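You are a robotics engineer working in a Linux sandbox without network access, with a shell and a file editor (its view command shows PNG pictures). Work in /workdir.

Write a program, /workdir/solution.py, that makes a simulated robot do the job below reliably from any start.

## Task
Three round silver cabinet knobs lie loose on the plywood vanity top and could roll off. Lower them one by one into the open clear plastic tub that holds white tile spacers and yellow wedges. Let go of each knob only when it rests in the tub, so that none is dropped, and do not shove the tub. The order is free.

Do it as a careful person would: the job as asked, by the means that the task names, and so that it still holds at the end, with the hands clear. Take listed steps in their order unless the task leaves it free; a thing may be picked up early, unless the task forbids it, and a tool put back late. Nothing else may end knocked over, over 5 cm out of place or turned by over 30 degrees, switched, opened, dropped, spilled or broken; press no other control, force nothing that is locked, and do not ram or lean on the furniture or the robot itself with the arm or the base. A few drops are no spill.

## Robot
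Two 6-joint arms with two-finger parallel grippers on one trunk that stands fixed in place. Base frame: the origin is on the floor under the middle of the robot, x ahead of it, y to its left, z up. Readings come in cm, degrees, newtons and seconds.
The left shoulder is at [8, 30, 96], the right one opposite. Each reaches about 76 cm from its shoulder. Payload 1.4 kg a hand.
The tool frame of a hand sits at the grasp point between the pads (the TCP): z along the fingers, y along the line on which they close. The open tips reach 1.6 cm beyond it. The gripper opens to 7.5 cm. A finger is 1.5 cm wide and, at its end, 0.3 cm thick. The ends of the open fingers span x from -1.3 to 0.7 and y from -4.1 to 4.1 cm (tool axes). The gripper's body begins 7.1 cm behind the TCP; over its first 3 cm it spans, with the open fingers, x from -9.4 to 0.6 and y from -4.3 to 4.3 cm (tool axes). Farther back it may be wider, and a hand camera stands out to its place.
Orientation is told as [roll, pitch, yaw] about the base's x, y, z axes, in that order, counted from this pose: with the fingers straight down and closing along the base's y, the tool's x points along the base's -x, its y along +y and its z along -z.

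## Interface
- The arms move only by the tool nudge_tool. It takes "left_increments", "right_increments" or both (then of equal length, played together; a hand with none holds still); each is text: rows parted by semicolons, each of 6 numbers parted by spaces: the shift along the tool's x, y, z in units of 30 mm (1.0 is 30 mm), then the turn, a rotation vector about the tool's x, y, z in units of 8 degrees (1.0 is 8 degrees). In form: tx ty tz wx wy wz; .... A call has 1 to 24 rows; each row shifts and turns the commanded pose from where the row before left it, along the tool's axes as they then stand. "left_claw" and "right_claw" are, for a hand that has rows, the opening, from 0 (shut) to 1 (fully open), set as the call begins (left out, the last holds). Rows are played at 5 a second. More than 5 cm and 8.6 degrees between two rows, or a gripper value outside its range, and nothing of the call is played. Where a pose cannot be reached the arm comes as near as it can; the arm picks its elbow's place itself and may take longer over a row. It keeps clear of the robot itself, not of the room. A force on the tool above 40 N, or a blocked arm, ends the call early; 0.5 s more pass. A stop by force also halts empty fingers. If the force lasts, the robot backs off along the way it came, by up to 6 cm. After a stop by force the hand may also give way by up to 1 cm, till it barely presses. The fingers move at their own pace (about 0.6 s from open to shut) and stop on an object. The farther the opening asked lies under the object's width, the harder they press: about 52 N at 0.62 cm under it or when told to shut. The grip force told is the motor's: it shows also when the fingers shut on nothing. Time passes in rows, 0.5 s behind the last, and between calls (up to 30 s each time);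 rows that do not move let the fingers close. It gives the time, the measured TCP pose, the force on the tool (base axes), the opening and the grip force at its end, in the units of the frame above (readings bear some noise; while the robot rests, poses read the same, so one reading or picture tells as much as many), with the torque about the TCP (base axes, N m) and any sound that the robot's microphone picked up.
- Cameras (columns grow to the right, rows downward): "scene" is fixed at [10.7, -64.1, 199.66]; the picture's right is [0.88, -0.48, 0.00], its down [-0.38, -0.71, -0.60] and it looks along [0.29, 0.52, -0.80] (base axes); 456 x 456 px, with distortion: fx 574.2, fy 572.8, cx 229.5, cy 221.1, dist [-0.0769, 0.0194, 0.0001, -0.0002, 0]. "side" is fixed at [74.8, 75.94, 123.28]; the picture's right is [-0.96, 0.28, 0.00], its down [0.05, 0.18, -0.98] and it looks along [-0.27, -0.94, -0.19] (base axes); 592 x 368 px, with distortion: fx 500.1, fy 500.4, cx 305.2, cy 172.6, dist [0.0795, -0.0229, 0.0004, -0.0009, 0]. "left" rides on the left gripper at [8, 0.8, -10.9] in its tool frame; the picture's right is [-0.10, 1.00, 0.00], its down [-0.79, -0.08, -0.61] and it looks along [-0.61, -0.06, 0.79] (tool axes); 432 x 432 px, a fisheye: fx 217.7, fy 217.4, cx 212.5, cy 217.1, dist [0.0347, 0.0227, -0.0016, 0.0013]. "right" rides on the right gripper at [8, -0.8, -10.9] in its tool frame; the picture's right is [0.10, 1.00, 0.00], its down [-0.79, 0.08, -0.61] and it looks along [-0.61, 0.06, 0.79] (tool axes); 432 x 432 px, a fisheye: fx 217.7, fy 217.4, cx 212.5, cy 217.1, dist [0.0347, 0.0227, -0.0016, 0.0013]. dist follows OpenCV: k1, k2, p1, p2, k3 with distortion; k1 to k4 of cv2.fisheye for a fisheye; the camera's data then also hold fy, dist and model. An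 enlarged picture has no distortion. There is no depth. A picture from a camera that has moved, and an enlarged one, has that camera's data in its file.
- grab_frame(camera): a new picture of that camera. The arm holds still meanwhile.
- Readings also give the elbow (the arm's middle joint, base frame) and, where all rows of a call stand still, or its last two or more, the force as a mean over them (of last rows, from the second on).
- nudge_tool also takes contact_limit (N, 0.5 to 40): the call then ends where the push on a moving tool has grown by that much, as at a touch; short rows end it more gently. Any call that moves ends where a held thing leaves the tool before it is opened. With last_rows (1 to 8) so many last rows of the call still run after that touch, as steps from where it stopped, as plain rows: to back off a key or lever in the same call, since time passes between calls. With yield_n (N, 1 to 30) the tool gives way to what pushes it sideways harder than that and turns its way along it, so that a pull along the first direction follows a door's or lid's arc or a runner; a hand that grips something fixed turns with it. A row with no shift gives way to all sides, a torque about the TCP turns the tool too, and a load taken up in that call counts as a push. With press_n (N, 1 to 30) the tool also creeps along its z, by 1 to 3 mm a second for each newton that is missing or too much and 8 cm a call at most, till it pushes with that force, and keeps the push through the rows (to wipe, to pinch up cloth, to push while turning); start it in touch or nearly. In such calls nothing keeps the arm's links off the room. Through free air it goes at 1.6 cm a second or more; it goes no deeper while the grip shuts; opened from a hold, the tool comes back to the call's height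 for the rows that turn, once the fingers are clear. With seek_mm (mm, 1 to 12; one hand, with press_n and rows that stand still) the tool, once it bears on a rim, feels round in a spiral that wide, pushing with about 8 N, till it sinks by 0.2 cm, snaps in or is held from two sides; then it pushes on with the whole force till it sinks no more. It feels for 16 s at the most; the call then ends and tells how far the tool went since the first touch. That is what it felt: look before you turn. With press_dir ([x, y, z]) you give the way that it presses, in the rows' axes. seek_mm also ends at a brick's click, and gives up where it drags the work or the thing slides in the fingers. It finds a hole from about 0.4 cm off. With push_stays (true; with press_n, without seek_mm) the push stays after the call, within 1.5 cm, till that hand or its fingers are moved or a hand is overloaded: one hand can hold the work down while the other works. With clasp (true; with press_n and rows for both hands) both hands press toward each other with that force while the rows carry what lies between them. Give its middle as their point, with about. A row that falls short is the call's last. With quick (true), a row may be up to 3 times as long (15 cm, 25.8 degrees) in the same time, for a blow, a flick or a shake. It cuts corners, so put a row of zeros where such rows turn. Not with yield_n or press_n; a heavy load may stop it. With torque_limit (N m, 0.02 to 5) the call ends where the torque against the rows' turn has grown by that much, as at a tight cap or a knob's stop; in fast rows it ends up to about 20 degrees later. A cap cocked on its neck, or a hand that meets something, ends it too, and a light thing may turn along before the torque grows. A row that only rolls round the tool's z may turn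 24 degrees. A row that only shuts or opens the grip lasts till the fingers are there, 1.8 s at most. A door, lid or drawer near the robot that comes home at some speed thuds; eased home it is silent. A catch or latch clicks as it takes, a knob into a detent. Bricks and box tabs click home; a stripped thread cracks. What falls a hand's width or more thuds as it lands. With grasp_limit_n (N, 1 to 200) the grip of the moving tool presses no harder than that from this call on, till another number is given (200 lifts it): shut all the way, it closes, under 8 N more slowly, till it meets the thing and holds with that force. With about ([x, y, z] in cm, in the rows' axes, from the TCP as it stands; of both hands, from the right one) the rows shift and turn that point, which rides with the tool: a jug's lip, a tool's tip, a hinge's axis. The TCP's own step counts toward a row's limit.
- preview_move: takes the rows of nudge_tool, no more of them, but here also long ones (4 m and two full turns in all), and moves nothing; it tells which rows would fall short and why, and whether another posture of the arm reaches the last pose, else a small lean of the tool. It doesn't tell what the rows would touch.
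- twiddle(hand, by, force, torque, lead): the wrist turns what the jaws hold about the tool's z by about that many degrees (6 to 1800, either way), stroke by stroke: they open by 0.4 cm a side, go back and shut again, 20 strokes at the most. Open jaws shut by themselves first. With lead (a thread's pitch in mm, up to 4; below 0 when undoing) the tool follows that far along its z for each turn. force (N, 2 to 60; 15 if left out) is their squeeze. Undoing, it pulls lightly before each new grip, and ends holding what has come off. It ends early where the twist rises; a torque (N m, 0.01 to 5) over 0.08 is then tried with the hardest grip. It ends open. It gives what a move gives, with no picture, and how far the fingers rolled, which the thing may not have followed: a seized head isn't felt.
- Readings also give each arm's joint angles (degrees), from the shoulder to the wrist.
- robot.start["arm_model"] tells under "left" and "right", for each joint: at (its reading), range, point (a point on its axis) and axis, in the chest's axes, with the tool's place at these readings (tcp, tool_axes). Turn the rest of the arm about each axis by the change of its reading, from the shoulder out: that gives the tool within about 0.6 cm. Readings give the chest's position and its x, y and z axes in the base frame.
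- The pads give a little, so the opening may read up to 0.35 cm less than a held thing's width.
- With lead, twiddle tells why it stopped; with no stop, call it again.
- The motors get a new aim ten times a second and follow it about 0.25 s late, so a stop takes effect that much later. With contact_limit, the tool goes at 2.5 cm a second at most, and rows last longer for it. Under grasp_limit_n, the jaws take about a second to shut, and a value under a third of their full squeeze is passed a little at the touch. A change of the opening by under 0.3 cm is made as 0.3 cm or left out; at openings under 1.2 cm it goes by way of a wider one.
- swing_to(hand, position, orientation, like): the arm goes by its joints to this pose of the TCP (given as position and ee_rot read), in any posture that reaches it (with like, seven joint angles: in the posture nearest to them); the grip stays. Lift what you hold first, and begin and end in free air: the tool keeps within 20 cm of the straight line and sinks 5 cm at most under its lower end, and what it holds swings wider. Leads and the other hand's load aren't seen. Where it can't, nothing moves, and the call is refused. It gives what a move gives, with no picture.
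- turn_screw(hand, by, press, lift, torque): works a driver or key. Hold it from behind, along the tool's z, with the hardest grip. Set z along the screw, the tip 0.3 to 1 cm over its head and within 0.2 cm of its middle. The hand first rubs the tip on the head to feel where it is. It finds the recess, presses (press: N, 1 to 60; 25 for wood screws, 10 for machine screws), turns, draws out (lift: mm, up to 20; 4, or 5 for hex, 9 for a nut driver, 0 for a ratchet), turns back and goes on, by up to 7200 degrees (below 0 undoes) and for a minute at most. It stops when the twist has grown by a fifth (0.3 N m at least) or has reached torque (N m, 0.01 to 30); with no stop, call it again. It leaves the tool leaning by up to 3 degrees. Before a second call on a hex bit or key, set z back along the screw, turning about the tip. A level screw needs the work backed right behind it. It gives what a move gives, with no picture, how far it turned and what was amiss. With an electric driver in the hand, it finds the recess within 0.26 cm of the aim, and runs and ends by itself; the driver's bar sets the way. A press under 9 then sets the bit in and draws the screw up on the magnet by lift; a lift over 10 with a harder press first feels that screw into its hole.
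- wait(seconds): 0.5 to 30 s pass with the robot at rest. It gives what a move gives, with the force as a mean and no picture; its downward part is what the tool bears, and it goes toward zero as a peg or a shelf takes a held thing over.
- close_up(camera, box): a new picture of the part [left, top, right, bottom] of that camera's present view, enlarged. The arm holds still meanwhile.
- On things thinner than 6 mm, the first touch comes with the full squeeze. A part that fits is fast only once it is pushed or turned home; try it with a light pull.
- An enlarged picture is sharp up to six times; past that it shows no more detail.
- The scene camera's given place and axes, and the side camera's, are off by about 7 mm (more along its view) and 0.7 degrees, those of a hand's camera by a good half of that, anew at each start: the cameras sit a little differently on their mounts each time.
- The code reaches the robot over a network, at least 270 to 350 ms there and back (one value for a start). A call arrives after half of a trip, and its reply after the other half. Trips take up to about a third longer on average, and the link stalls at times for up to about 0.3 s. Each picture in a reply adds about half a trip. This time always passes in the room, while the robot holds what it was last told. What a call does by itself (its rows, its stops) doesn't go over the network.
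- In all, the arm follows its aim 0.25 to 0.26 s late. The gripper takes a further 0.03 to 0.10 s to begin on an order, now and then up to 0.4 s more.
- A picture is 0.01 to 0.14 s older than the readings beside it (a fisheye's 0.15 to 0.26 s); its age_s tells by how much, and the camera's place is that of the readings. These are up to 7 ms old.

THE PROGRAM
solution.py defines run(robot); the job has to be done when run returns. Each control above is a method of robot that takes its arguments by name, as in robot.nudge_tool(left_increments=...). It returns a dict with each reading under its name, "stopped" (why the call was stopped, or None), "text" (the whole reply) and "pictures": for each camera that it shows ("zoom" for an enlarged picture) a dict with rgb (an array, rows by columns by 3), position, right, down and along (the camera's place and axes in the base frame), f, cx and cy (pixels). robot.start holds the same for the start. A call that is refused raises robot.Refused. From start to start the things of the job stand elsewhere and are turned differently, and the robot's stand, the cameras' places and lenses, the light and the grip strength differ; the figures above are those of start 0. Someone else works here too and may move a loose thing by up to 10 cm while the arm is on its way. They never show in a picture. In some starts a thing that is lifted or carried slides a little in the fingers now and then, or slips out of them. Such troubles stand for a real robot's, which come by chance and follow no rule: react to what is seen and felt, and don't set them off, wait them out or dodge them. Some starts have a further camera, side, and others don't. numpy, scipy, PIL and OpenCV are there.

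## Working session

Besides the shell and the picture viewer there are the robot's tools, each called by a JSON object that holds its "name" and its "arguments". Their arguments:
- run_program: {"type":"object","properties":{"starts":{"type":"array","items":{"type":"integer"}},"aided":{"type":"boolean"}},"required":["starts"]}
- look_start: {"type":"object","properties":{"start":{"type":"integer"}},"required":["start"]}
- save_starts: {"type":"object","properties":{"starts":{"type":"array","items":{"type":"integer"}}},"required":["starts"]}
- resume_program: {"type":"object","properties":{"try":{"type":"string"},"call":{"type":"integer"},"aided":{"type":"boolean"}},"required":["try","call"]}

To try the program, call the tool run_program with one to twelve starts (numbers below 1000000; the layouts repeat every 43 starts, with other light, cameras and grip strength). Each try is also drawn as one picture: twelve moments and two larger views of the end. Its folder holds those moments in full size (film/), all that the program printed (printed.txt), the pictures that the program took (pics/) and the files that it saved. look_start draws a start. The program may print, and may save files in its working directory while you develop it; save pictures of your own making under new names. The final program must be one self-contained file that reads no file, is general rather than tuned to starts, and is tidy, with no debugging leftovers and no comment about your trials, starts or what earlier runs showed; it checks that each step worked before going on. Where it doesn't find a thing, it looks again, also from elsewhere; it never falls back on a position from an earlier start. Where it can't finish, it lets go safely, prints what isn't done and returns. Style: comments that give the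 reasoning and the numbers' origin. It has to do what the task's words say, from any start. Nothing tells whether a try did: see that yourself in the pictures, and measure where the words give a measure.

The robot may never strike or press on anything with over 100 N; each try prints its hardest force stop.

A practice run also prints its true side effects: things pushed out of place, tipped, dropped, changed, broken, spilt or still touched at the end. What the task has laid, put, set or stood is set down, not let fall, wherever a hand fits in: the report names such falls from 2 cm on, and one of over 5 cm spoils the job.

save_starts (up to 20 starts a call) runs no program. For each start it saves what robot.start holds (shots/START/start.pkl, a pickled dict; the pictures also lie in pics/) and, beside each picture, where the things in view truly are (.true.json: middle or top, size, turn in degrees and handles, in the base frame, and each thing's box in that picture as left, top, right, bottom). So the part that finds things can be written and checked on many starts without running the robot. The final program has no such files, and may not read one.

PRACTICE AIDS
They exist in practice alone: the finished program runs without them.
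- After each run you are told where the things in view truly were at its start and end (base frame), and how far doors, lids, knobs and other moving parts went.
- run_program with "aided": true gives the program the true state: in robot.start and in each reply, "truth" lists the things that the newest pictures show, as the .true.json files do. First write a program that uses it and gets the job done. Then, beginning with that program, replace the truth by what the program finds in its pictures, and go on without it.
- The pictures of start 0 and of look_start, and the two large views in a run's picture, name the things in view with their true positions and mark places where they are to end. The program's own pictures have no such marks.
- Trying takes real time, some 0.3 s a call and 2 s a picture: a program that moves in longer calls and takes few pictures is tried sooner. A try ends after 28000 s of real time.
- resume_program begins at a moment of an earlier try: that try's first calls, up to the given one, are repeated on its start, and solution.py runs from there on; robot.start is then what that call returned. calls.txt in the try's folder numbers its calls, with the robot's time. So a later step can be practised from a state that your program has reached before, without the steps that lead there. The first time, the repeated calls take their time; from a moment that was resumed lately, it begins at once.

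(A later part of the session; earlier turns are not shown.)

```bash
cd /workdir && cat src/e_job.py
```

```text
# ---------------------------------------------------------------------------------------- the job

KNOB_MATCH = 0.3  # a knob scores 0.4 to 0.65, the edges of other things up to 0.25
TUB_MATCH = 0.25  # the wedges score 0.4 to 0.7, a fit that is off by one of them up to 0.25
CREEP = 0.16  # three times the hand's scatter fore and aft; a touch of under 1 N slides it so far ahead
STALL = 1.6  # friction alone holds the hand up to 1 cm above its command
ROUNDS = 18  # three knobs, a push for each, and room for setbacks


def apart(one, other):
    return np.linalg.norm((one.place(KNOB_MIDDLE) - other.place(KNOB_MIDDLE))[:2])


def count_near(knob, others, distance):
    return sum(apart(knob, other) < distance for other in others)


def on_pads(knob, slack=0.0):
    """Whether a knob, given in the hand's frame, lies where the pads take it, or within the slack of that.

    A standing knob's rim is only 0.4 cm up, where the pads' corners are 0.5 cm wide."""
    x, y, z = grip_point(knob)
    return x < slack - 0.13 and z < slack + 0.03 and x > z - 1.0 and abs(y) < 0.45


def right_width(knob, width):
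    """Closed on that knob, the fingers read up to 0.35 cm too little; on its taper, still less."""
    return (KNOB_PROFILE[-1, 1] if endwise(knob) else KNOB_WIDTH) - 0.45 < width < KNOB_WIDTH + 0.25


class Job:
    def __init__(self, robot):
        self.scene = Camera(robot, "scene")
        self.arms = [Arm(robot, name) for name in ("left", "right")]
        self.room = Room()
        self.hidden = []  # the loose knobs that only a hand camera has seen
        self.visits = []  # the knobs that an arm has gone for, where they stood then
        self.misses = []  # those of them that it did not find there
        self.origin = None  # a pose above where the knob in hand was taken from

    @property
    def missing(self):
        return max(KNOB_COUNT - len(self.room.stowed) - len(self.room.loose), 0)

    def run(self):
        for _ in range(ROUNDS):
            try:
                if self.room.box is None:
                    self.park()
                self.survey()
                arm, knob, push = self.choose()
                if arm is None:
                    break
                self.visits.append(copy.copy(knob))
                if push:
                    self.push(arm, knob, push)
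                else:
                    self.pick(arm, knob)
                    self.stow(arm)
            except Setback as setback:
                print(f"Setback: {setback}.")
            finally:
                for arm in self.arms:
                    self.withdraw(arm)
        self.report()

    def report(self):
        print(f"{len(self.room.stowed)} of {KNOB_COUNT} knobs were set down in the tub.")
        for knob in self.room.loose:
            print(f"Not done: a knob is still on the vanity, at x {knob.at[0]:.0f}, y {knob.at[1]:.0f}.")
        if self.room.tub is None:
            print("Not done: the tub was not found.")
        elif self.missing:
            print("Not done: a knob is neither set down nor on the vanity. If it slipped, it may lie in the tub.")

    # Moving

    def park(self):
        for arm in self.arms:
            measured = arm.find_fingers()
            # The hands start just in front of the vanity's edge and below it, so they rise first.
            for via in (arm.hand.moved(UP * (arm.gate.at - arm.hand.at)), arm.gate, arm.home):
                arm.move(via, step=3)
            if not measured:
                arm.find_fingers()
            note("mount", arm.name, measured, arm.mount.at - arm.told_mount.at)

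    def travel(self, arm, goal):
        for via in plan_route(arm, self.room, goal):
            note("via", arm.name, via)
            arm.doubt = max(arm.doubt, min(ARM_DOUBT, arm.doubt + 0.1 * np.linalg.norm(via.at - arm.hand.at)))
            arm.move(via, step=3 if arm.held is None else 2)
            arm.settle(via.at, 0.8)

    def rise(self, arm, height):
        """Up, and away from a wall next to them, until the fingers and their load are so high over the vanity."""
        bottom = arm.hand.at[2] if arm.held is None else min(arm.hand.at[2], lowest_point(arm.hand @ arm.held))
        if bottom < TOP + height - 0.5:
            goal = arm.linkage.raised(arm.hand, TOP + height - bottom).moved(self.room.berth(arm.hand.at))
            arm.move(goal)
            arm.settle(goal.at, 0.8)

    def get_clear(self, arm):
        in_tub = self.room.inside_tub(arm.hand.at) > -2.5 and arm.hand.at[2] > TOP + 1
        self.rise(arm, TUB_HEIGHT + RIM_HOVER if in_tub else PICK_HOVER)

    def go_back(self, arm):
        """Carry the held knob to above where it came from."""
        if np.linalg.norm((arm.hand.at - self.origin.at)[:2]) > 3:
            self.get_clear(arm)
            self.travel(arm, self.origin)

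    def withdraw(self, arm):
        """Take the arm home. A knob that it still holds is first put down where it came from, or else right below."""
        for may_carry in (True, True, False):
            try:
                if arm.held is not None and may_carry:
                    self.go_back(arm)
                if arm.held is not None:
                    self.set_back(arm)
                if self.room.box is not None and np.linalg.norm(arm.hand.at - arm.home.at) > 6:
                    self.get_clear(arm)
                    self.travel(arm, arm.home)
                return
            except Setback as setback:
                print(f"Setback: {setback}.")

    # Finding things from afar

    def survey(self):
        """Find the box, the tub and the loose knobs; with the hand cameras what the scene camera lacks."""
        view = self.scene.look()
        rough, _ = find_box(view)
        box, quality = find_box(self.scene.close_up(rough.at + BOX_HEIGHT * UP, 14))
        if self.room.box is None or quality > 0.5:  # 0.7 to 0.9 with the whole lid in sight
            self.room.box = box
        note("box", box, quality)
        self.find_tub(self.scene, view)
        earlier, self.room.loose = self.room.loose, []
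        self.find_knobs(self.scene, view)
        # A knob that the scene camera doesn't show stays on the list until a hand finds it gone.
        self.hidden = [knob for knob in earlier if not count_near(knob, self.room.loose, 4.5)][: self.missing]
        self.room.loose += self.hidden
        for outwards, arm in itertools.product((-25, 10), self.arms):
            if self.room.tub is not None and not self.missing:
                return
            self.look_around(arm, outwards)

    def look_around(self, arm, outwards):
        """From high above the front edge, with the fingers out of its way, a hand camera sees all the top."""
        try:
            self.travel(arm, arm.outstretched(outwards, 36, 27, 46))
            view = arm.look()
            if self.room.tub is None:
                self.find_tub(arm, view)
            self.hidden += self.find_knobs(arm, view)
        except Setback as setback:
            print(f"Setback: {setback}.")
        self.withdraw(arm)

    def find_tub(self, camera, view):
        known = self.room.tub
        guesses = guess_tub(view, known)
        if not guesses:
            return False
        near = camera.close_up(guesses[0].place(TubShape.middle), 11)
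        tub, quality = match_tub(near, guesses, self.room.stowed, tilt=0.7)
        tub = on_vanity(near, tub, TubShape.middle)
        note("tub", camera.name, tub, quality)
        # Knobs shift and hide the wedges, so the first sight holds unless the tub has clearly been moved.
        if known is None or not tub_stayed(view, known) or (quality > 0.4 and tub.angle_to(known) > 12):
            self.room.tub = tub
        return True

    def find_knobs(self, camera, view):
        """Check knob-like blobs in close-ups until no knob is missing; gives the new ones."""
        found = []
        guesses = [guess for guess in knob_candidates(view) if self.room.inside_tub(guess.at) < 0]
        for rank, guess in enumerate(guesses):
            # Even with all knobs in the tub, the likeliest blob is checked.
            if rank and not self.missing:
                break
            # A knob that has rolled up to the tub mirrors it and merges with it, so it ranks and scores lower.
            beside_tub = self.room.off_tub(guess.at) < BERTH
            if rank >= 10 and not beside_tub:
                continue
            near = camera.close_up(guess.place(KNOB_MIDDLE), 7)
            if camera is self.scene:
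                knob, quality = match_knob(near, attitudes(guess), 1.2)
                knob = on_vanity(near, knob, KNOB_MIDDLE)
            else:  # the hand's slant is in doubt, so the knob's size tells the range better
                knob, quality = match_knob(near, attitudes(guess), 1.2, (0.88, 1.0, 1.12))
                knob = resting(knob)
            note("candidate", camera.name, knob, quality)
            matches = quality > KNOB_MATCH + (-0.03 if beside_tub else 0.03)
            known = count_near(knob, self.room.loose, 2.5 if camera is self.scene else 5)
            refuted = count_near(knob, self.misses, 1.5) >= 2
            if matches and not known and not refuted and not self.shows_in_tub(near, knob):
                self.room.loose.append(knob)
                found.append(knob)
        return found

    def shows_in_tub(self, view, knob):
        """A knob in the tub stands higher, so when it is taken to rest on the vanity it may come out behind the tub."""
        stowed = [self.room.tub @ other for other in self.room.stowed]
        point = knob.place(KNOB_WAIST)
        return self.room.inside_tub(point) > 0 or in_line(view.pose.at, point, stowed)

    # Deciding

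    def ways(self):
        """For each loose knob: the arms and pushes that may serve, with their ratings of the spots."""
        model = Pose.standing(0, 0)
        held = grip_pose(model, aimed(0, PICK_TILT)).inverse() @ model
        drops = {arm: plan_drops(arm, self.room, held, SPOTS).score for arm in self.arms}

        def rating(score, taker):
            # Near a knob the hand knows the box and the tub only through the scene camera: 0.4 cm less well.
            return np.minimum(score - 0.4, drops[taker]) + 0.1 * (score - ROOMY)

        for knob in self.room.loose:
            ways = [(arm, None, rating(plan_pick(arm, self.room, knob).score, arm)) for arm in self.arms]
            if max(way[2].max() for way in ways) < 0.6:
                for arm, taker in itertools.permutations(self.arms):
                    push = plan_push(arm, taker, self.room, knob)
                    ways.append((arm, push, rating(push.score, taker) - 0.2))
            note("ways", knob, [(way[0].name, way[1] and way[1].strokes, round(float(way[2].max()), 2)) for way in ways])
            if any(np.isfinite(way[2].max()) for way in ways):
                yield knob, ways

    def choose(self):
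        """The next arm and knob, and the push if that knob first has to be brought into reach."""
        tasks = list(self.ways()) if self.room.tub is not None and self.room.loose else []
        if not tasks:
            return None, None, None
        tasks = tasks[:KNOB_COUNT]
        spots = allot([np.max([way[2] for way in ways], axis=0) for _, ways in tasks])
        choices = []
        for (knob, ways), spot in zip(tasks, spots):
            arm, push, _ = max(ways, key=lambda way: (way[2][spot], way[2].max()))
            # A knob that gave trouble waits, and far spots come first, so that no hand reaches over a knob.
            tries = count_near(knob, self.visits, 2)
            reach = np.linalg.norm(self.room.tub.place(SPOTS[spot]) - arm.linkage.base)
            note("task", knob, arm.name, push and push.strokes, SPOTS[spot], tries, reach)
            choices.append(((-tries, push is not None, reach), (arm, knob, push)))
        return max(choices, key=lambda choice: choice[0])[1]

    # Taking a knob

    def match_near(self, arm, knob, reach):
        view = arm.close_up(knob.place(KNOB_MIDDLE), 2.2 + reach)
        seen, quality = match_knob(view, [knob], reach, 1 + np.linspace(-0.12, 0.12, 5))
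        if quality < KNOB_MATCH + 0.05:
            # It may have rolled or toppled. Among so many guesses, chance matches score a little higher.
            other, score = match_knob(view, attitudes(knob), reach, (0.92, 1.0, 1.08))
            note("other", other, score, quality)
            seen, quality = max((seen, quality), (other, score - 0.05), key=by_score)
        note("sight", arm.name, seen, quality, arm.hand)
        if quality < KNOB_MATCH:
            self.miss(arm, knob)
        return seen

    def miss(self, arm, knob):
        arm.doubt = SCENE_DOUBT  # the hand may as well be out of place as the knob
        self.room.loose.remove(knob)
        self.misses.append(self.visits[-1])
        raise Setback("the knob is not where it was")

    def sight_knob(self, arm, knob, reach):
        """Look at a knob on the vanity, and correct its pose and the hand's height and slant."""
        seen = self.match_near(arm, knob, reach)
        if self.room.inside_tub(seen.place(KNOB_WAIST)) > 1 + arm.doubt:  # it shows through the wall
            self.miss(arm, knob)
        found = arm.learn(seen)
        knob.at, knob.axes = found.at, found.axes

    def align_with_scene(self, arm, knob):
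        """Find the hand's error by a knob that the scene camera has placed, or by the tub if that is near."""
        by_tub = self.room.off_tub(knob.at) < BERTH + 1 and self.sight_tub(arm)
        if knob in self.hidden:
            return
        seen = self.match_near(arm, knob, arm.doubt + 2 * by_tub + 1)
        nearest = min(self.room.loose, key=lambda other: apart(other, seen))
        if by_tub:
            # Seen flat through the wall, the wedges' range is a centimetre in doubt: the smaller gap holds.
            if self.room.off_tub(seen.place(KNOB_WAIST)) < self.room.off_tub(nearest.place(KNOB_WAIST)):
                return
            arm.doubt = ARM_DOUBT
        if apart(nearest, seen) > 2 and count_near(knob, self.visits, 1) == 1:
            # So great an error may as well be a knob that has been moved since.
            if match_knob(self.scene.close_up(nearest.place(KNOB_MIDDLE), 7), [nearest], 0.5)[1] < KNOB_MATCH:
                raise Setback("the knob may have been moved")
        arm.learn(seen, nearest)
        note("learnt", arm.offset, np.degrees(Rotation.from_matrix(arm.twist).as_rotvec()))
        for other in self.arms:
            if other.doubt == SCENE_DOUBT:
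                other.offset, other.doubt = arm.offset * [1, 1, 0], 2.5

    def plan_pick(self, arm, knob, axes):
        plan = plan_pick(arm, self.room, knob, axes)
        note("pick", arm.name, plan.hand, plan.score)
        if not np.isfinite(plan.score):
            raise Setback("the knob is out of this arm's reach after all")
        return plan

    def approach(self, arm, knob, axes=None):
        """Bring the open fingers down on either side of the knob."""
        arm.open(PICK_OPENING)
        hover = self.plan_pick(arm, knob, axes).hover
        lookout = plan_lookout(arm, self.room, hover, (0, 3, 6, 9))
        if not np.allclose(lookout.at, hover.at):
            self.travel(arm, lookout)
            self.align_with_scene(arm, knob)
        for attempt in range(3):
            plan = self.plan_pick(arm, knob, axes)
            if attempt and np.linalg.norm(plan.hover.at - arm.hand.at) < 3 and plan.hover.angle_to(arm.hand) < 10:
                break
            self.travel(arm, plan.hover)
            if attempt == 0:
                self.align_with_scene(arm, knob)
            self.sight_knob(arm, knob, arm.doubt + 2.5)
        # At half the height the tips are still above the knob, and its place is seen to a millimetre.
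        self.hover_over(arm, knob, grip_pose(knob, plan.hand.axes).towards(plan.hover, 0.5))
        self.straddle(arm, knob, plan.hand.axes)

    def hover_over(self, arm, knob, goal):
        arm.move(goal)
        arm.settle(np.r_[goal.at[:2], arm.hand.at[2]], 0.25)
        self.sight_knob(arm, knob, 1.2)

    def straddle(self, arm, knob, axes):
        """Set the fingertips down beside the knob. They don't slide on the vanity, so they aim from above it."""
        for _ in range(4):
            self.hover_over(arm, knob, arm.linkage.raised(grip_pose(knob, axes), 1.2))
            goal = grip_pose(knob, axes)
            arm.move(goal)
            arm.settle(goal.at, 0.22)
            self.sight_knob(arm, knob, 1.0)
            note("rim", grip_point(arm.hand.inverse() @ knob), arm.hand.at - grip_pose(knob, axes).at, arm.lead)
            if on_pads(arm.hand.inverse() @ knob):
                return
        raise Setback("the fingers did not get round the knob")

    def push(self, arm, knob, push):
        self.approach(arm, knob, push.axes)
        for stroke in range(push.strokes):
            if stroke:
                self.straddle(arm, knob, push.axes)
            arm.settle(arm.hand.at + 0.25 * UP, 0.15)  # or the fingertips would stick on the vanity
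            touch = arm.hand.at + (PICK_OPENING - KNOB_WIDTH) / 2 * push.way
            goal = touch + STROKE * push.way
            arm.shift(goal - arm.hand.at)
            arm.settle(goal, 0.5)
            knob.at = knob.at + max((arm.hand.at - touch) @ push.way, 0) * push.way
            self.sight_knob(arm, knob, 1.8)
        arm.move(grip_pose(knob, push.axes))

    def sight_held(self, arm):
        """Measure how the knob sits in the fingers; it may have slid, swung square to the pads, or rolled."""
        knob, closing = arm.hand @ arm.held, arm.hand.axes[:, 1]
        likely = [np.zeros(3)]
        if endwise(arm.held):
            likely.append(np.cross(knob.axes[:, 2], closing) * np.sign(knob.axes[:, 2] @ closing))
        # Its rings look alike, so a roll (by 0.3 radians here) is believed only where nothing else matches.
        rolls = [0.3 * side * axis for axis in (closing, np.cross(closing, UP)) for side in (1, -1)]
        view = arm.close_up(knob.place(KNOB_MIDDLE), 3.2)
        # The fingers hide part of the outline, so less of a match will do where the knob is likely to be.
        for turns, least in ((likely, 0.8 * KNOB_MATCH), (rolls, 1.1 * KNOB_MATCH)):
            guesses = [knob.turned_about(grip_point(knob, arm.hand.axes), spun(turn)) for turn in turns]
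            seen, quality = match_knob(view, guesses, 0.8, (0.95, 1.0, 1.05))
            held = arm.hand.inverse() @ seen
            note("held", grip_point(held), np.degrees(np.arccos(seen.axes[:, 2] @ knob.axes[:, 2])), quality, arm.width)
            if quality > least and abs(grip_point(held)[1]) < 0.3:
                arm.held = held
                return

    def pick(self, arm, knob):
        self.approach(arm, knob)
        arm.shut(SOFT_GRIP)
        note("shut", arm.width)
        # The pads give 0.05 cm more under the firm grip. More than that, and a low rim is creeping off them.
        least = arm.width - 0.09 if stands(knob) else 0

        def holds(held):
            return arm.width > least and right_width(held, arm.width)

        if holds(arm.hand.inverse() @ knob):
            arm.shut(FIRM_GRIP)
            note("shut", arm.width)
        if not holds(arm.hand.inverse() @ knob):
            arm.open(PICK_OPENING)
            raise Setback("the fingers did not close squarely on the knob")
        arm.held = arm.hand.inverse() @ knob
        self.origin = arm.linkage.raised(arm.hand, 5).moved(self.room.berth(arm.hand.at))
        self.room.loose.remove(knob)
        self.rise(arm, 2)
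        self.sight_held(arm)
        if not holds(arm.held) or not on_pads(arm.held, 0.15):
            raise Setback("the grip was too poor to carry the knob")

    # Setting it down

    def descend(self, arm, floor):
        """Lower the held knob until it bears on something, and tell its height over the floor then.

        The force readings are too coarse to feel a touch, and the stretched arm wavers up and down by
        half a centimetre. But fore and aft it is steady, until a touch bends the soft wrist."""
        ahead = unit(arm.hand.axes[:, 2] * [1, 1, 0])
        leads = []
        while True:
            gap = lowest_point(arm.hand @ arm.held) - floor
            leads.append(arm.lead @ ahead)
            creep = np.median(leads) - leads[-1]
            note("lower", arm.hand.at, arm.lead, gap, creep)
            if gap < -2:  # deeper than the spacers give
                return np.inf
            # Where no touch is expected yet it takes a clearer sign, and where one is overdue a fainter one.
            if creep > CREEP * np.interp(gap, [-0.2, 0.6], [0.4, 1.6]) or arm.lead[2] < -STALL:
                return gap
            arm.shift(-np.clip(gap / 3, 0.2, 1.0) * UP)

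    def set_back(self, arm):
        """Put the held knob down on the vanity, straight below."""
        self.descend(arm, TOP)
        self.room.loose.append(resting(arm.hand @ arm.held))
        arm.open(PICK_OPENING)

    def sight_tub(self, arm):
        """Correct the hand's pose by the wedges, if they are seen well enough where they are expected."""
        slant = 1.5 + arm.doubt  # the hand's slant is off by about a degree more for each cm of doubt
        seen, quality = match_tub(arm.look(), [self.room.tub], self.room.stowed, slant)
        note("tub sight", seen, quality, self.room.tub, arm.hand, arm.doubt)
        reach = max(arm.doubt, ARM_DOUBT) + 1.2  # the last sight may have been that much off too
        error = np.linalg.norm(seen.at - self.room.tub.at)
        likely = error < reach and seen.angle_to(resting(seen)) < 2.5 * slant
        # Wedges that a knob has pushed apart still match a little, so a larger correction needs a better match.
        if quality < TUB_MATCH + 0.04 * error or not likely:
            return False
        arm.doubt = reach
        self.room.tub = arm.learn(seen, self.room.tub)
        note("learnt", arm.offset, np.degrees(Rotation.from_matrix(arm.twist).as_rotvec()))
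        return True

    def choose_spot(self, arm, barred):
        rating = plan_drops(arm, self.room, arm.held, SPOTS).score
        for spot in barred:
            rating = rating - 0.15 * crowding(SPOTS, spot)
        others = [np.max([way[2] for way in ways], axis=0) for _, ways in self.ways()]
        if others:  # a knob that is set down near the arm would be in the way of the later ones
            reach = np.linalg.norm(self.room.tub.place(SPOTS) - arm.linkage.base, axis=1)
            rating = rating + 0.03 * (reach - reach.mean())
        if not np.isfinite(rating.max()):
            raise Setback("no spot in the tub is in reach")
        return SPOTS[allot([rating] + others[: KNOB_COUNT - 1])[0]]

    def plan_drop(self, arm, spot):
        """The best way to set the held knob down at the spot or next to it, and the height of its support."""
        near = SPOTS[np.linalg.norm((SPOTS - spot)[:, :2], axis=1) < 1.1]
        plans = plan_drops(arm, self.room, arm.held, near)
        best = np.argmax(plans.score - 0.8 * np.linalg.norm(near - spot, axis=1))
        note("drop", near[best], plans.hand[best], plans.hover[best], plans.score[best])
        if not np.isfinite(plans.score[best]):
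            raise Setback("the spot in the tub is out of reach after all")
        return plans.hand[best], plans.hover[best], TOP + near[best][2]

    def look_into_tub(self, arm, spot):
        """Right above the tub the camera looks past the wedges, so the hand first looks from short of it."""
        _, hover, _ = self.plan_drop(arm, spot)
        self.travel(arm, plan_lookout(arm, self.room, hover, (8, 6, 4, 0)))
        self.sight_held(arm)
        return self.sight_tub(arm)

    def lower_into_tub(self, arm, spot, tolerance):
        for attempt in range(3):
            goal, hover, floor = self.plan_drop(arm, spot)
            if attempt and np.linalg.norm(hover.at - arm.hand.at) < 1.5 and hover.angle_to(arm.hand) < 12:
                break
            self.travel(arm, hover)
            self.sight_tub(arm)
        for share in (0.9, 0.6, 0.35):
            via = goal.towards(hover, share)
            arm.move(via, step=0.7)
            arm.settle(np.r_[via.at[:2], arm.hand.at[2]], 0.25)
            if share < 0.9:
                self.sight_tub(arm)
        self.sight_held(arm)
        if self.descend(arm, floor) > tolerance:
            raise Setback("the knob did not come to rest on the wedges")

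    def stow(self, arm):
        barred = []
        # The touch comes within 0.4 cm of the expected height, unless the wedges have been shifted.
        for tolerance in (0.4, 0.55, 0.7, 0.85):
            try:
                barred.append(self.choose_spot(arm, barred))
                if self.look_into_tub(arm, barred[-1]):
                    barred[-1] = self.choose_spot(arm, barred[:-1])  # the hand's error is known better now
                elif len(barred) == 1 and not tub_stayed(self.scene.look(), self.room.tub):
                    raise Setback("the tub is not seen where it was")
                self.lower_into_tub(arm, barred[-1], tolerance)
                break
            except Setback as setback:
                if arm.held is None:
                    raise
                print(f"Setback: {setback}.")
            # Back where the knob came from, the arm is out of the cameras' way.
            self.go_back(arm)
            tub = self.room.tub
            if not self.find_tub(self.scene, self.scene.look()):
                self.find_tub(arm, arm.look())
            if self.room.tub is not tub:
                barred = []
        else:
            raise Setback("the knob could not be set down in the tub")
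        knob = arm.hand @ arm.held
        arm.open(RELEASE_OPENING)
        self.room.stowed.append(self.room.tub.inverse() @ knob)
        self.get_clear(arm)
        self.sight_stowed(arm, knob)
        note("look", self.scene.close_up(self.room.tub.at, 11) and 0)

    def sight_stowed(self, arm, knob):
        """See where the knob just released has settled, so that the next ones keep off it."""
        level = UP * (lowest_point(knob) - TOP)
        guesses = [guess.moved(level) for guess in attitudes(knob)]
        seen, quality = match_knob(arm.close_up(knob.place(KNOB_MIDDLE), 4), guesses, 1.2, (0.95, 1.0, 1.05))
        note("stowed", knob, seen, quality)
        if quality > KNOB_MATCH and apart(seen, knob) < 2.5:
            self.room.stowed[-1] = self.room.tub.inverse() @ seen


def run(robot):
    Job(robot).run()
```

```bash
cd /workdir && cat src/d_plan.py
```

```text
# ---------------------------------------------------------------------------------------- planning

PICK_OPENING = 4.6  # 0.7 cm to spare on either side of a knob's head
PICK_HOVER = 6.0  # from this high the hand camera sees a knob well, and the fingers clear it by 3.5 cm
PICK_TILT = 40  # about what it takes to reach into the tub, so that the knob lands nearly level
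RELEASE_OPENING = 3.8  # no wider, to keep off the tub's walls and the other knobs
RIM_HOVER = 3.0  # a knob crosses the tub's rim so high: the stretched arm sags by up to 1.4 cm
DIP = 3.0  # while it is drawn back, the joints' friction and lag let a hand sink so far below its line
KNOB_SPACING = 3.7  # between knobs in the tub: a head's width and a finger
BERTH = 2.7  # so far from the tub's lip and the box a knob can be lifted with a centimetre to spare
ROOMY = 2.5  # more clearance than this is worth nothing more
TIGHT = 0.1  # and less than this is no way to go
STROKE = 3.0  # a pushed knob stays on the pad for so long

Plan = namedtuple("Plan", "hand hover score")
Push = namedtuple("Push", "axes way strokes score")


class Room:
    """What the hands have to keep clear of. The cloth and the mask are too low and far back to matter."""

    def __init__(self):
        self.tub = self.box = None
        self.loose = []  # knobs on the vanity
        self.stowed = []  # knobs in the tub, in its frame

    def inside_tub(self, points):
        """How far the points lie within the rim, seen from above."""
        if self.tub is None:
            return np.full(np.shape(points)[:-1], -np.inf)
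        return -rounded_rectangle(self.tub.local(points)[..., :2], TUB_HALF, TUB_CORNER)

    def off_tub(self, points):
        return -self.inside_tub(points) - TUB_LIP

    def off_box(self, points):
        return rounded_rectangle(self.box.local(points)[..., :2], BOX_HALF, 0.5)

    def berth(self, point):
        """The shift that takes a point beside the tub or the box to where a hand can go straight up."""
        if self.tub is None or self.inside_tub(point) > 0:
            return np.zeros(3)
        return way_out(self.off_tub, point, BERTH) + way_out(self.off_box, point, BERTH)

    def around(self, knob):
        """The room as it is taken to be when that knob is fetched.

        A knob that touches a wall leaves the fingers next to no room, and the errors of measurement
        would often leave none. So walls count as at least half a centimetre off the knob."""
        room, middle = copy.copy(self), knob.place(KNOB_WAIST)
        room.loose = [other for other in self.loose if other is not knob]
        wanted = KNOB_WIDTH / 2 + 0.5
        overhang = TUB_LIP - TUB_WALL + TUB_DRAFT * (TUB_HEIGHT - 1)
        room.tub = self.tub.moved(-way_out(self.off_tub, middle, wanted - overhang))
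        room.box = self.box.moved(-way_out(self.off_box, middle, wanted))
        return room

    def clearance(self, arm, hands, shape):
        """For each pose, the smallest gap between the arm and anything else."""
        points, radii = arm.balls(hands, shape)
        height = points[..., 2] - TOP
        inside = self.inside_tub(points) - TUB_DRAFT * np.maximum(TUB_HEIGHT - height, 0)
        thickness = np.interp(TUB_HEIGHT - height - radii, [1, 2.5], [TUB_LIP, TUB_WALL])
        # Down among the spacers the tub is solid.
        off_wall = np.maximum(np.where(height < SPACER_TOP / 2, -np.inf, inside), -inside - thickness)
        gaps = np.where(radii > 0, height, np.inf)  # the fingers are meant to come down to the top
        for aside, top in ((off_wall, TUB_HEIGHT), (self.off_box(points), BOX_HEIGHT)):
            gaps = np.minimum(gaps, np.hypot(np.maximum(aside, 0), np.maximum(height - top, 0)))
        # Brushing a knob does less harm than touching the tub or the box, so 1.2 cm less will do.
        for knob in self.loose + [self.tub @ knob for knob in self.stowed]:
            gaps = np.minimum(gaps, np.linalg.norm(points - knob.place(KNOB_MIDDLE), axis=-1) - KNOB_RADIUS + 1.2)
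        return np.min(gaps - radii, axis=1)


def rate_descents(arm, room, hands, lift, shape, aside=0.0):
    """For each pose a hover above it, and the worth of the clearance on the way down; -inf if there is none."""
    hovers = arm.linkage.raised(hands, lift).moved(aside)
    usable = arm.reaches(hands) & arm.reaches(hovers)
    gaps = np.where(usable, ROOMY, -np.inf)
    for share in (0, 0.3, 0.65, 1):
        usable &= gaps > TIGHT
        if usable.any():
            on_the_way = hands[usable].towards(hovers[usable], share)
            gaps[usable] = np.minimum(gaps[usable], room.clearance(arm, on_the_way, shape))
    # The hand's place is known to about 0.4 cm, so the first 0.7 cm of clearance count double.
    return hovers, np.where(gaps > TIGHT, np.minimum(gaps, 2 * gaps - 0.7), -np.inf)


def endwise(knob, axes=SQUARE):
    """Whether hands with these axes close more along the knob's axis than across it."""
    return np.abs(axes[..., 1] @ knob.axes[:, 2]) > 0.66


def grip_point(knob, axes=SQUARE):
    """Where the pads take a knob: across its rim, or by its two flat ends. Anywhere else it tapers, and slips."""
    return np.where(endwise(knob, axes)[..., None], knob.place(KNOB_WAIST), knob.place(KNOB_RIM))


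def grip_pose(knob, axes):
    """The hand with the knob between its pads. The tips go down to the vanity, or 1 cm under the grip.

    Seen from the side a finger ends in a square corner; the knob goes to the middle of its width."""
    point = grip_point(knob, axes)
    depth = np.minimum(point[..., 2:] - TOP, 1.0)
    fingers = axes[..., 2]
    ahead = np.clip(depth / np.tan(2 * np.arccos(-fingers[..., 2:])), -0.3, 0.3)
    return Pose(point - depth * UP - ahead * unit(fingers * [1, 1, 0]), axes)


def plan_pick(arm, room, knob, axes=None):
    """The best way for the arm to come down on a knob; with these axes, if any are given."""
    straight = bearing(knob.at - arm.linkage.base)
    turn, tilt = combinations(np.arange(-90, 91, 7.5), np.arange(10, 56, 2.5))
    costs = 0.005 * np.abs(turn) + 0.015 * np.abs(tilt - PICK_TILT) if axes is None else 0
    hands = grip_pose(knob, aimed(straight + turn, tilt) if axes is None else axes[None])
    aside = room.berth(knob.place(KNOB_WAIST))
    hovers, gaps = rate_descents(arm, room.around(knob), hands, PICK_HOVER, hand_balls(PICK_OPENING), aside)
    # Closing askew on a lying knob would spin it away.
    across = np.abs(hands.axes[:, :, 1] @ knob.axes[:, 2])
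    along = np.abs(np.cross(hands.axes[:, :, 1], UP) @ knob.axes[:, 2])
    scores = gaps - costs - 6 * np.minimum(across, along) ** 2
    best = scores.argmax()
    return Plan(hands[best], hovers[best], scores[best])


def plan_lookout(arm, room, hover, backs):
    """A pose at one of these distances behind the hover, where the doubt in the hand's place can do no harm."""
    back, lift, turn = combinations(backs, [0, 3, 6], [0, -40, 40])
    away = turned("Z", turn) @ unit(hover.axes[:, 2] * [-1, -1, 0])
    poses = Pose(hover.at + back[:, None] * away + np.outer(lift, UP), np.tile(hover.axes, (len(back), 1, 1)))
    gaps = room.clearance(arm, poses, hand_balls(arm.width, arm.held))
    enough = np.minimum(gaps, max(arm.doubt, ARM_DOUBT) + 0.7)
    return poses[np.argmax(np.where(arm.reaches(poses), enough, -np.inf))]


def plan_push(arm, taker, room, knob):
    """How the arm can slide a knob along the vanity, with the flat of a finger, to where the taker gets it."""
    side = np.sign(taker.linkage.base[1] - arm.linkage.base[1])
    rest = room.around(knob)
    # The front edge is not seen, but the box stands back from it, so its middle marks safe ground.
    nearest = min(knob.at[0] - 1, room.box.at[0] - 2)
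    best = Push(None, None, 0, -np.inf)
    for heading in range(-45, 46, 15):
        way = side * turned("Z", heading)[:, 1]
        axes = aimed(heading, np.arange(15, 51, 5))
        gaps = np.full(len(axes), ROOMY)
        for strokes in range(7):
            pushed = knob.moved(strokes * STROKE * way)
            _, here = rate_descents(arm, rest, grip_pose(pushed, axes), PICK_HOVER, hand_balls(PICK_OPENING + 1))
            gaps = np.minimum(gaps, here)
            if pushed.at[0] < nearest or gaps.max() < best.score or np.isinf(gaps.max()):
                break
            # The knob may stop a centimetre short.
            score = min(gaps.max(), plan_pick(taker, rest, pushed.moved(-way)).score) - 0.1 * strokes
            if strokes and score > best.score:
                best = Push(axes[gaps.argmax()], way, strokes, score)
    return best


def support_height(spots):
    """How high a knob first touches at spots in the tub's frame: on the highest point under its head."""
    under = turned("Z", np.arange(0, 360, 30)) @ [KNOB_WIDTH / 2, 0, 0]
    return fill_height(spots[..., None, :] + under).max(axis=-1)


def unsteadiness(spots):
    """How much a knob would upset the loose wedges, as a cost in cm of clearance.

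    Neighbours slope opposite ways, so the steps between them grow towards the ends. Over a thin end
    a knob pries the neighbours apart. On a thick end it stands flat, if it keeps off the edge; but
    that of the second wedge has spacers under one side only, and would roll over."""
    wedges = Pose.stack(wedge_poses())
    nearest = np.abs(spots[:, 1:2] - wedges.at[:, 1]).argmin(axis=1)
    along, across, _ = np.einsum("ni,nij->jn", spots - wedges.at[nearest], wedges.axes[nearest])
    return 0.35 * along**2 * ((along < 0) | (np.abs(across) > 0.5) | (nearest == 1))


# Spots on the wedges where a knob may be set down, in the tub's frame.
SPOTS = np.stack(combinations(np.arange(-3.75, 3.8, 0.75), np.arange(-4.8, 4.9, 0.8), [0.0]), axis=-1)
SPOTS[:, 2] = support_height(SPOTS)


def plan_drops(arm, room, held, spots):
    """For each of the spots, the best way to set down a knob that is held so."""
    turn, tilt = combinations(np.arange(-50, 51, 10), np.arange(25, 68, 1.5))
    axes = aimed(bearing(room.tub.at - arm.linkage.base) + turn, tilt)
    knobs = Pose(np.zeros((len(axes), 3)), axes) @ held
    undersides = np.c_[knobs.place(KNOB_MIDDLE)[:, :2], lowest_point(knobs)]
    places = room.tub.place(spots)[:, None] - undersides
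    hands = Pose(places.reshape(-1, 3), np.tile(axes, (len(spots), 1, 1)))
    lift = np.repeat(TUB_HEIGHT + RIM_HOVER - spots[:, 2], len(axes))
    hovers, gaps = rate_descents(arm, room, hands, lift, hand_balls(RELEASE_OPENING, held))
    # A knob that lands on an edge sinks flat when it is let go: the less of that, the better.
    slant = np.abs(np.degrees(np.arccos(np.clip(knobs.axes[:, 2, 2, None], -1, 1))) - KNOB_SLANTS).min(axis=1)
    # The last 1.5 cm of the arm's reach are the least steady.
    gaps -= 0.2 * np.clip(1.5 - arm.linkage.solve(arm.as_read(hands))[1], 0, 1)
    scores = gaps.reshape(len(spots), -1) - 0.003 * np.abs(turn) - 0.015 * slant - unsteadiness(spots)[:, None]
    for knob in room.stowed:
        scores -= crowding(spots, knob.place(KNOB_MIDDLE))[:, None]
    best = np.arange(len(spots)) * len(axes) + scores.argmax(axis=1)
    return Plan(hands[best], hovers[best], scores.max(axis=1))


def crowding(one, other):
    return 1.5 * np.maximum(KNOB_SPACING - np.linalg.norm((one - other)[..., :2], axis=-1), 0)


def allot(ratings):
    """One of the SPOTS for each knob, given how each rates them, such that the worst off does best."""
    choices = combinations(*[np.argsort(-rating)[:60] for rating in ratings])
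    scores = np.array([np.maximum(rating[spots], -9) for rating, spots in zip(ratings, choices)])
    worth = scores.min(axis=0) + 0.3 * scores.mean(axis=0)
    for one, other in itertools.combinations(choices, 2):
        worth -= crowding(SPOTS[one], SPOTS[other])
    return [spots[worth.argmax()] for spots in choices]


def plan_route(arm, room, goal):
    """Straight legs from the hand to the goal, by way of the gate or of poses above and behind the two."""
    start, shape = arm.hand, hand_balls(arm.width, arm.held)
    ends = Pose.stack([start, goal])
    lift, back, side, end = combinations([0, 2, 5, 9, 15], [0, 5, 10, 16, 22], [-6, 0, 6], [0, 1])
    outward = unit((ends.at - arm.linkage.base) * [1, 1, 0])[end]
    lift = lift + ends.at[:, 2].max() - ends.at[end, 2]
    shifts = np.outer(lift, UP) - back[:, None] * outward + side[:, None] * np.cross(UP, outward)
    behind = Pose.stack([arm.gate, *ends[end].moved(shifts)])
    # Lifting by the shoulder alone takes no more reach than the end itself, however little that has to spare.
    lift, end = combinations([3, 6, 9, 12, 16, 22], [0, 1])
    above = arm.linkage.raised(ends[end], lift)
    vias = Pose.stack([*behind[arm.reaches(behind)], *above[arm.reaches(above, -1)]])
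    usable = room.clearance(arm, vias, shape) > 1
    if arm.held is not None:  # a knob is not carried out over the floor
        usable &= vias.at[:, 0] > ends.at[:, 0].min() - 1
    nodes = Pose.stack([start, goal, *vias[usable]])
    wanted = 1.5 + max(arm.doubt, ARM_DOUBT)
    least = min(0.3, room.clearance(arm, ends, shape).min() - 0.1)
    spare = min(0.0, arm.linkage.solve(arm.as_read(ends))[1].min()) - 0.2

    def surcharge(one, other):
        leg = nodes[one].line_to(nodes[other], 1.0, 4)
        gaps = room.clearance(arm, leg, shape)
        if gaps.min() < least or not arm.reaches(leg, spare)[1:].all():
            return np.inf
        stretch = np.linalg.norm((leg.at - arm.linkage.base)[:, :2], axis=1)
        sunk = leg.moved(-np.outer(np.clip(stretch[0] - stretch, 0, DIP), UP))
        return 2 * np.sum(np.maximum(wanted - np.minimum(gaps, room.clearance(arm, sunk, shape)), 0) ** 2)

    # Legs are costed by length and turn first, and for clearance only once the best route uses them.
    costs = 3 + np.linalg.norm(nodes.at[:, None] - nodes.at, axis=-1) + 0.1 * nodes[:, None].angle_to(nodes)
    checked = set()
    while True:
        totals, following = dijkstra(costs, indices=1, return_predecessors=True)
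        if not np.isfinite(totals[0]):
            raise Setback(f"the {arm.name} arm has no clear way")
        route = [0]
        while route[-1] != 1:
            route.append(following[route[-1]])
        fresh = set(zip(route, route[1:])) - checked
        if not fresh:
            return nodes[route[1:]]
        for one, other in fresh:
            costs[other, one] += surcharge(one, other)
        checked |= fresh
```

```bash
cd /workdir && cat src/c_arm.py
```

```text
# ---------------------------------------------------------------------------------------- arms

SOFT_GRIP = 14  # N; if the pads miss the rim, a hard squeeze would shoot the knob away
FIRM_GRIP = 38  # N; the pads' corners alone hold the rim, so a jolt must not move it
SCENE_DOUBT = 3.5  # the scene camera's 7 mm and 0.7 degrees, some 130 cm away, plus the arm's own error
ARM_DOUBT = 1.5  # how far the arm's error changes from one posture to another
JOINT_MARGIN = 4  # degrees kept from the joints' stops
REACH_MARGIN = 0.5  # kept from full stretch, for the corrections that are still to come


class Setback(Exception):
    """A step did not work out; the job goes on from a fresh look."""


class Linkage:
    """An arm's joints in closed form: a turret, three hinges in one plane, a sideways swing and a roll."""

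    JOINTS = [0, 1, 3, 4, 5, 6]  # the third of the seven that are told never moves

    def __init__(self, model, chest):
        axis, point = np.array(model["axis"]), np.array(model["point"]) + chest
        hand = Pose(chest + model["tcp"], np.transpose(model["tool_axes"])) @ Pose(TIP, SQUARE)
        wrist = point[6] + axis[6] * ((point[5] - point[6]) @ axis[6])
        ahead = np.cross(axis[1], UP)
        self.base = point[0]
        self.shoulder = (point[1] - self.base) @ ahead, point[1][2]
        self.lengths = np.linalg.norm(np.diff([point[1], point[3], point[4], wrist], axis=0), axis=1)
        self.wrist = hand.local(wrist)
        self.limits = np.array(model["range"])[self.JOINTS].T + [[JOINT_MARGIN], [-JOINT_MARGIN]]
        swing_sign = -(axis[5] @ ahead) * (hand.axes[:, 0] @ ahead)
        self.signs = np.sign([axis[0] @ UP, 1, 1, 1, swing_sign, axis[6] @ hand.axes[:, 2]])
        self.zero = np.zeros(6)
        self.zero = np.array(model["at"])[self.JOINTS] - self.solve(Pose.stack([hand]))[0][0]

    def solve(self, hands):
        """For each pose: the joint angles, the reach to spare, and points along the forearm and wrist."""
        wrist = hands.place(self.wrist)
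        x, y, z = np.moveaxis(hands.axes, -1, 0)
        ahead = unit((wrist - self.base) * [1, 1, 0])
        across = np.cross(UP, ahead)

        def along(pitch):
            return ahead * np.sin(pitch)[:, None] + UP * np.cos(pitch)[:, None]

        upper, fore, last = self.lengths
        pitch = np.arctan2(dot(z, ahead), z[:, 2]) % (2 * np.pi)
        link = along(pitch)
        hinge = wrist - last * link
        out, up = dot(hinge - self.base, ahead) - self.shoulder[0], hinge[:, 2] - self.shoulder[1]
        span = np.hypot(out, up)
        bend = np.arccos(np.clip((span**2 - upper**2 - fore**2) / (2 * upper * fore), -1, 1))
        lift = np.arctan2(out, up) - np.arctan2(fore * np.sin(bend), upper + fore * np.cos(bend))
        swing_axis = np.cross(across, link)
        swing = np.arcsin(np.clip(dot(z, across), -1, 1))
        roll = np.arctan2(-dot(y, swing_axis), dot(x, swing_axis))
        angles = np.c_[np.arctan2(ahead[:, 1], ahead[:, 0]), lift, bend, pitch - lift - bend, swing, roll]
        points = [hinge - back * along(lift + bend) for back in (0, 4, 8, 12, 16)]
        points += [wrist - 4 * link, wrist - 6 * swing_axis, wrist - 6 * swing_axis - 3 * link]
        return np.degrees(angles) * self.signs + self.zero, upper + fore - span, np.stack(points, axis=1)

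    def raised(self, hands, lift):
        """The poses lifted by the shoulder alone. Near full stretch a truly upright path would swing
        three joints by degrees for each centimetre, and their unequal lags make the hand jump."""
        ahead = unit((hands.place(self.wrist) - self.base) * [1, 1, 0])
        pivot = (self.base + self.shoulder[0] * ahead) * [1, 1, 0] + self.shoulder[1] * UP
        out, up = dot(hands.at - pivot, ahead), hands.at[..., 2] - self.shoulder[1]
        angle = np.arcsin(np.clip((up + lift) / np.hypot(out, up), -1, 1)) - np.arctan2(up, out)
        return Pose(pivot, spun(np.cross(ahead, UP) * angle[..., None])) @ hands.moved(-pivot)

    def within_stretch(self, hands):
        """The poses, leaning by up to 4 degrees more where the arm would else be too short."""
        axes = hands.axes.copy()
        for _ in range(8):
            short = self.solve(Pose(hands.at, axes))[1] < 0.15
            axes[short] = axes[short] @ turned("Y", -0.5)
        return Pose(hands.at, axes)


def hand_balls(opening, held=None):
    """The hand and its load as rows of x, y, z and radius, from the robot's description and pictures."""
    z = np.linspace(0, -8.7, 13)
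    near = np.interp(-z, [0, 2.9, 6.1, 8.7], [0, 0.25, 0.9, -0.1])
    far = np.interp(-z, [0, 4.1, 6.6], [-1.12, -4.9, -9.7])
    inner = np.full_like(z, opening / 2)
    outer = inner + np.interp(-z, [0, 2, 6.6], [0.3, 0.57, 2.2])
    edges = ((near, inner), (near, outer), (far, outer))
    fingers = [np.c_[x, side * y, z, 0 * z] for side in (1, -1) for x, y in edges]
    corners = list(itertools.product([-0.1], [-4.3, 0, 4.3], [-8.7, -9.7, -10.7, -11.7], [0]))
    body = list(itertools.product([-8.7, -5.2, -1.7], [-2.9, 0, 2.9], [-10.2], [1.6]))
    motor = [(-5.1, 0, z, 3) for z in (-12.6, -15.1, -17.6)]
    camera = [(x, 0, -13.7, 0.8) for x in (-0.7, 0.8, 2.3, 3.8, 5.3)] + [(7.7, y, -12.9, 1.6) for y in (-0.8, 0.8)]
    load = [] if held is None else [[*held.place(KNOB_MIDDLE), KNOB_RADIUS]]
    return np.vstack(fingers + [corners, body, motor, camera] + load)


class Camera:
    """One of the robot's cameras, as it stands."""

    def __init__(self, robot, name):
        self.robot, self.name = robot, name
        self.lens = robot.start["pictures"][name]

    def take(self, shot):
        return View(shot())

    def whole_view(self):
        return View(self.lens)

    def look(self):
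        return self.take(lambda: self.robot.grab_frame(camera=self.name)["pictures"][self.name])

    def close_up(self, point, radius):
        """An enlarged picture of what lies within the radius of the point."""
        view = self.whole_view()
        half = min(radius * view.scale(point), view.size.min() / 2 - 1)
        middle = np.clip(view.project(point), half, view.size - half)
        box = [int(edge) for edge in (*(middle - half), *(middle + half))]
        return self.take(lambda: self.robot.close_up(camera=self.name, box=box)["pictures"]["zoom"])


class Arm(Camera):
    """An arm with its hand camera. Its poses are the motors' readings, corrected by what it has seen."""

    def __init__(self, robot, name):
        super().__init__(robot, name)
        self.linkage = Linkage(robot.start["arm_model"][name], np.array(robot.start["chest position"]))
        self.offset, self.twist, self.doubt = np.zeros(3), SQUARE, SCENE_DOUBT
        self.read(robot.start)
        self.command = self.reading
        self.told_mount = self.mount = self.reading.inverse() @ View(self.lens).pose
        self.held = None  # the pose in the hand of the knob that it grips
        # At the gate the hand is drawn back from the vanity; at home it is out of the scene camera's way too.
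        self.gate, self.home = self.outstretched(15, 23, 6.5, 5), self.outstretched(60, 24, 6.5, 5)

    def outstretched(self, outwards, length, height, tilt):
        heading = outwards * np.sign(self.linkage.base[1])
        x, y, _ = self.linkage.base + turned("Z", heading) @ [length, 0, 0]
        return Pose([x, y, TOP + height], aimed(heading, tilt))

    def read(self, reply):
        axes = Rotation.from_euler("xyz", reply[f"{self.name}_ee_rot"], degrees=True).as_matrix() @ DOWN
        self.reading = Pose(reply[f"{self.name}_position"] + axes @ TIP, axes)
        self.width = reply[f"{self.name}_gripper_width"]

    @property
    def hand(self):
        return Pose(self.reading.at + self.offset, self.reading.axes @ self.twist)

    @property
    def lead(self):
        """How far the command runs ahead of the soft joints."""
        return self.command.at - self.reading.at

    def as_read(self, hands):
        return Pose(hands.at - self.offset, hands.axes @ self.twist.T)

    def reaches(self, hands, margin=REACH_MARGIN):
        angles, spare, _ = self.linkage.solve(self.as_read(hands))
        low, high = self.linkage.limits
        off_own_arm = np.linalg.norm((hands.at - self.linkage.base)[:, :2], axis=1) > 19
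        return off_own_arm & (spare > margin) & np.all((angles > low) & (angles < high), axis=1)

    def balls(self, hands, shape):
        """Middles and radii of balls that cover the hand, given as its shape, and the forearm."""
        links = self.linkage.solve(self.as_read(hands))[2] + self.offset
        return np.hstack([hands.place(shape[:, :3]), links]), np.r_[shape[:, 3], [4.0] * links.shape[1]]

    def play(self, rows, **options):
        text = "; ".join(" ".join(f"{value:.5f}" for value in row) for row in rows)
        try:
            reply = self.robot.nudge_tool(**{f"{self.name}_increments": text}, **options)
        except self.robot.Refused as refusal:
            self.command = self.reading
            raise Setback(f"a move of the {self.name} arm was refused: {refusal}") from refusal
        self.read(reply)
        cut_short = reply["stopped"] or ("out of reach" in reply["text"] and "out of reach")
        if cut_short:
            self.command = self.reading
        # A knob is 1.6 cm wide at the least, and the pads give 0.35.
        if self.held is not None and (self.width < 0.9 or "left the tool" in str(cut_short)):
            self.held = None
            raise Setback("a knob slipped out of the fingers")
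        if cut_short:
            raise Setback(f"the {self.name} arm stopped: {cut_short}")

    def drive(self, command, step):
        """Lead the command along a line, by a step and 4 degrees a row at most.

        Near full stretch a step swings the elbow so far that the joints' unequal lags would take the
        hand off the line, so there the rows are shorter: 2 degrees of the elbow count as a centimetre."""
        fine = self.linkage.within_stretch(self.command.line_to(command, step / 8, 4 / 8))
        bends = np.abs(np.diff(self.linkage.solve(fine)[0][:, 2]))
        progress = np.r_[0, np.cumsum(np.maximum(bends / (2 * step), 1 / 8))]
        line = fine[np.unique(np.searchsorted(progress, np.linspace(0, progress[-1], math.ceil(progress[-1]) + 1)))]
        tcp = Pose.stack([self.command, *line[1:]]) @ Pose(-TIP, SQUARE)
        back = np.swapaxes(tcp.axes[:-1], 1, 2)
        shifts = (back @ np.diff(tcp.at, axis=0)[..., None])[..., 0]
        turns = Rotation.from_matrix(back @ tcp.axes[1:]).as_rotvec(degrees=True)
        self.command = line[-1]
        for rows in np.array_split(np.c_[shifts / 3, turns / 8], math.ceil(len(turns) / 24)):
            self.play(rows)

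    def move(self, hand, step=1.0):
        """The command keeps its lead: upwards against the sag, and on short ways against friction too."""
        short = np.linalg.norm((hand.at - self.hand.at)[:2]) < 3
        command = self.as_read(hand).moved(short * self.lead * [1, 1, 0])
        self.drive(self.linkage.raised(command, max(self.lead[2], 0)), step)

    def shift(self, change):
        self.drive(self.linkage.raised(self.command.moved(change * [1, 1, 0]), change[2]), 0.5)

    def settle(self, point, tolerance):
        """The soft joints stop short of the command, so lead it on until the hand is at the point."""
        for _ in range(5):
            error = point - self.hand.at
            # More than 2.5 cm of lead is no longer friction and sag: something is in the way.
            if np.linalg.norm(error) < tolerance or np.linalg.norm(self.lead + 0.8 * error) > 2.5:
                break
            self.shift(0.8 * error)

    def open(self, width):
        self.held = None
        self.play(np.zeros((2, 6)), **{f"{self.name}_claw": min(width / WIDEST, 1.0)})

    def shut(self, force):
        self.play(np.zeros((3, 6)), grasp_limit_n=force, **{f"{self.name}_claw": 0.0})

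    def take(self, shot):
        """A picture is up to 0.26 s older than its camera's place, so it counts only once the arm rests."""
        for _ in range(4):
            picture, before = shot(), self.reading
            self.reading = View(picture).pose @ self.told_mount.inverse()
            if np.linalg.norm(self.reading.at - before.at) < 0.15:
                break
        return View(picture, self.hand @ self.mount)

    def whole_view(self):
        return View(self.lens, self.hand @ self.mount)

    def find_fingers(self):
        """Measure the camera's place against the open fingertips; it is told up to 2 cm wrong."""
        shape = FingerShape(self.close_up(self.hand.place(FingerShape.middle), 5.5))
        fingers = shape.search([self.hand], 1.4, np.arange(0.88, 1.13, 0.02))[0]
        fingers, quality = shape.fit(fingers, (0.15, 0.1, 0.08), shift=1, tilt=0.01, turn=0.01)
        if quality < 0.4:  # 0.6 with all edges in sight, 0.15 by chance
            return False
        self.mount = fingers.inverse() @ shape.view.pose
        return True

    def learn(self, seen, expected=None):
        """Correct the hand's pose by a thing that rests on the vanity, and give the thing's own pose.

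        The thing's height tells the hand's. If it stands, its slant tells the hand's slant. If it is
        expected at a place, the difference is put down to the hand, as far as that is in doubt; but
        a much greater one means that the thing has been moved."""
        if stands(seen):
            upright = spun(0.8 * np.cross(seen.axes[:, 2], UP))  # a part of it is the fit's own noise
            seen = seen.turned_about(self.hand.at, upright)
            self.twist = self.reading.axes.T @ upright @ self.hand.axes
        thing = resting(seen)
        change = UP * (thing.at - seen.at)
        if expected is not None:
            aside = (expected.place(KNOB_MIDDLE) - thing.place(KNOB_MIDDLE)) * [1, 1, 0]
            if np.linalg.norm(aside) < self.doubt + 1:
                aside = limited(aside, self.doubt)
                thing, change, self.doubt = thing.moved(aside), change + aside, 0.0
        self.offset = self.offset + change
        return thing
```

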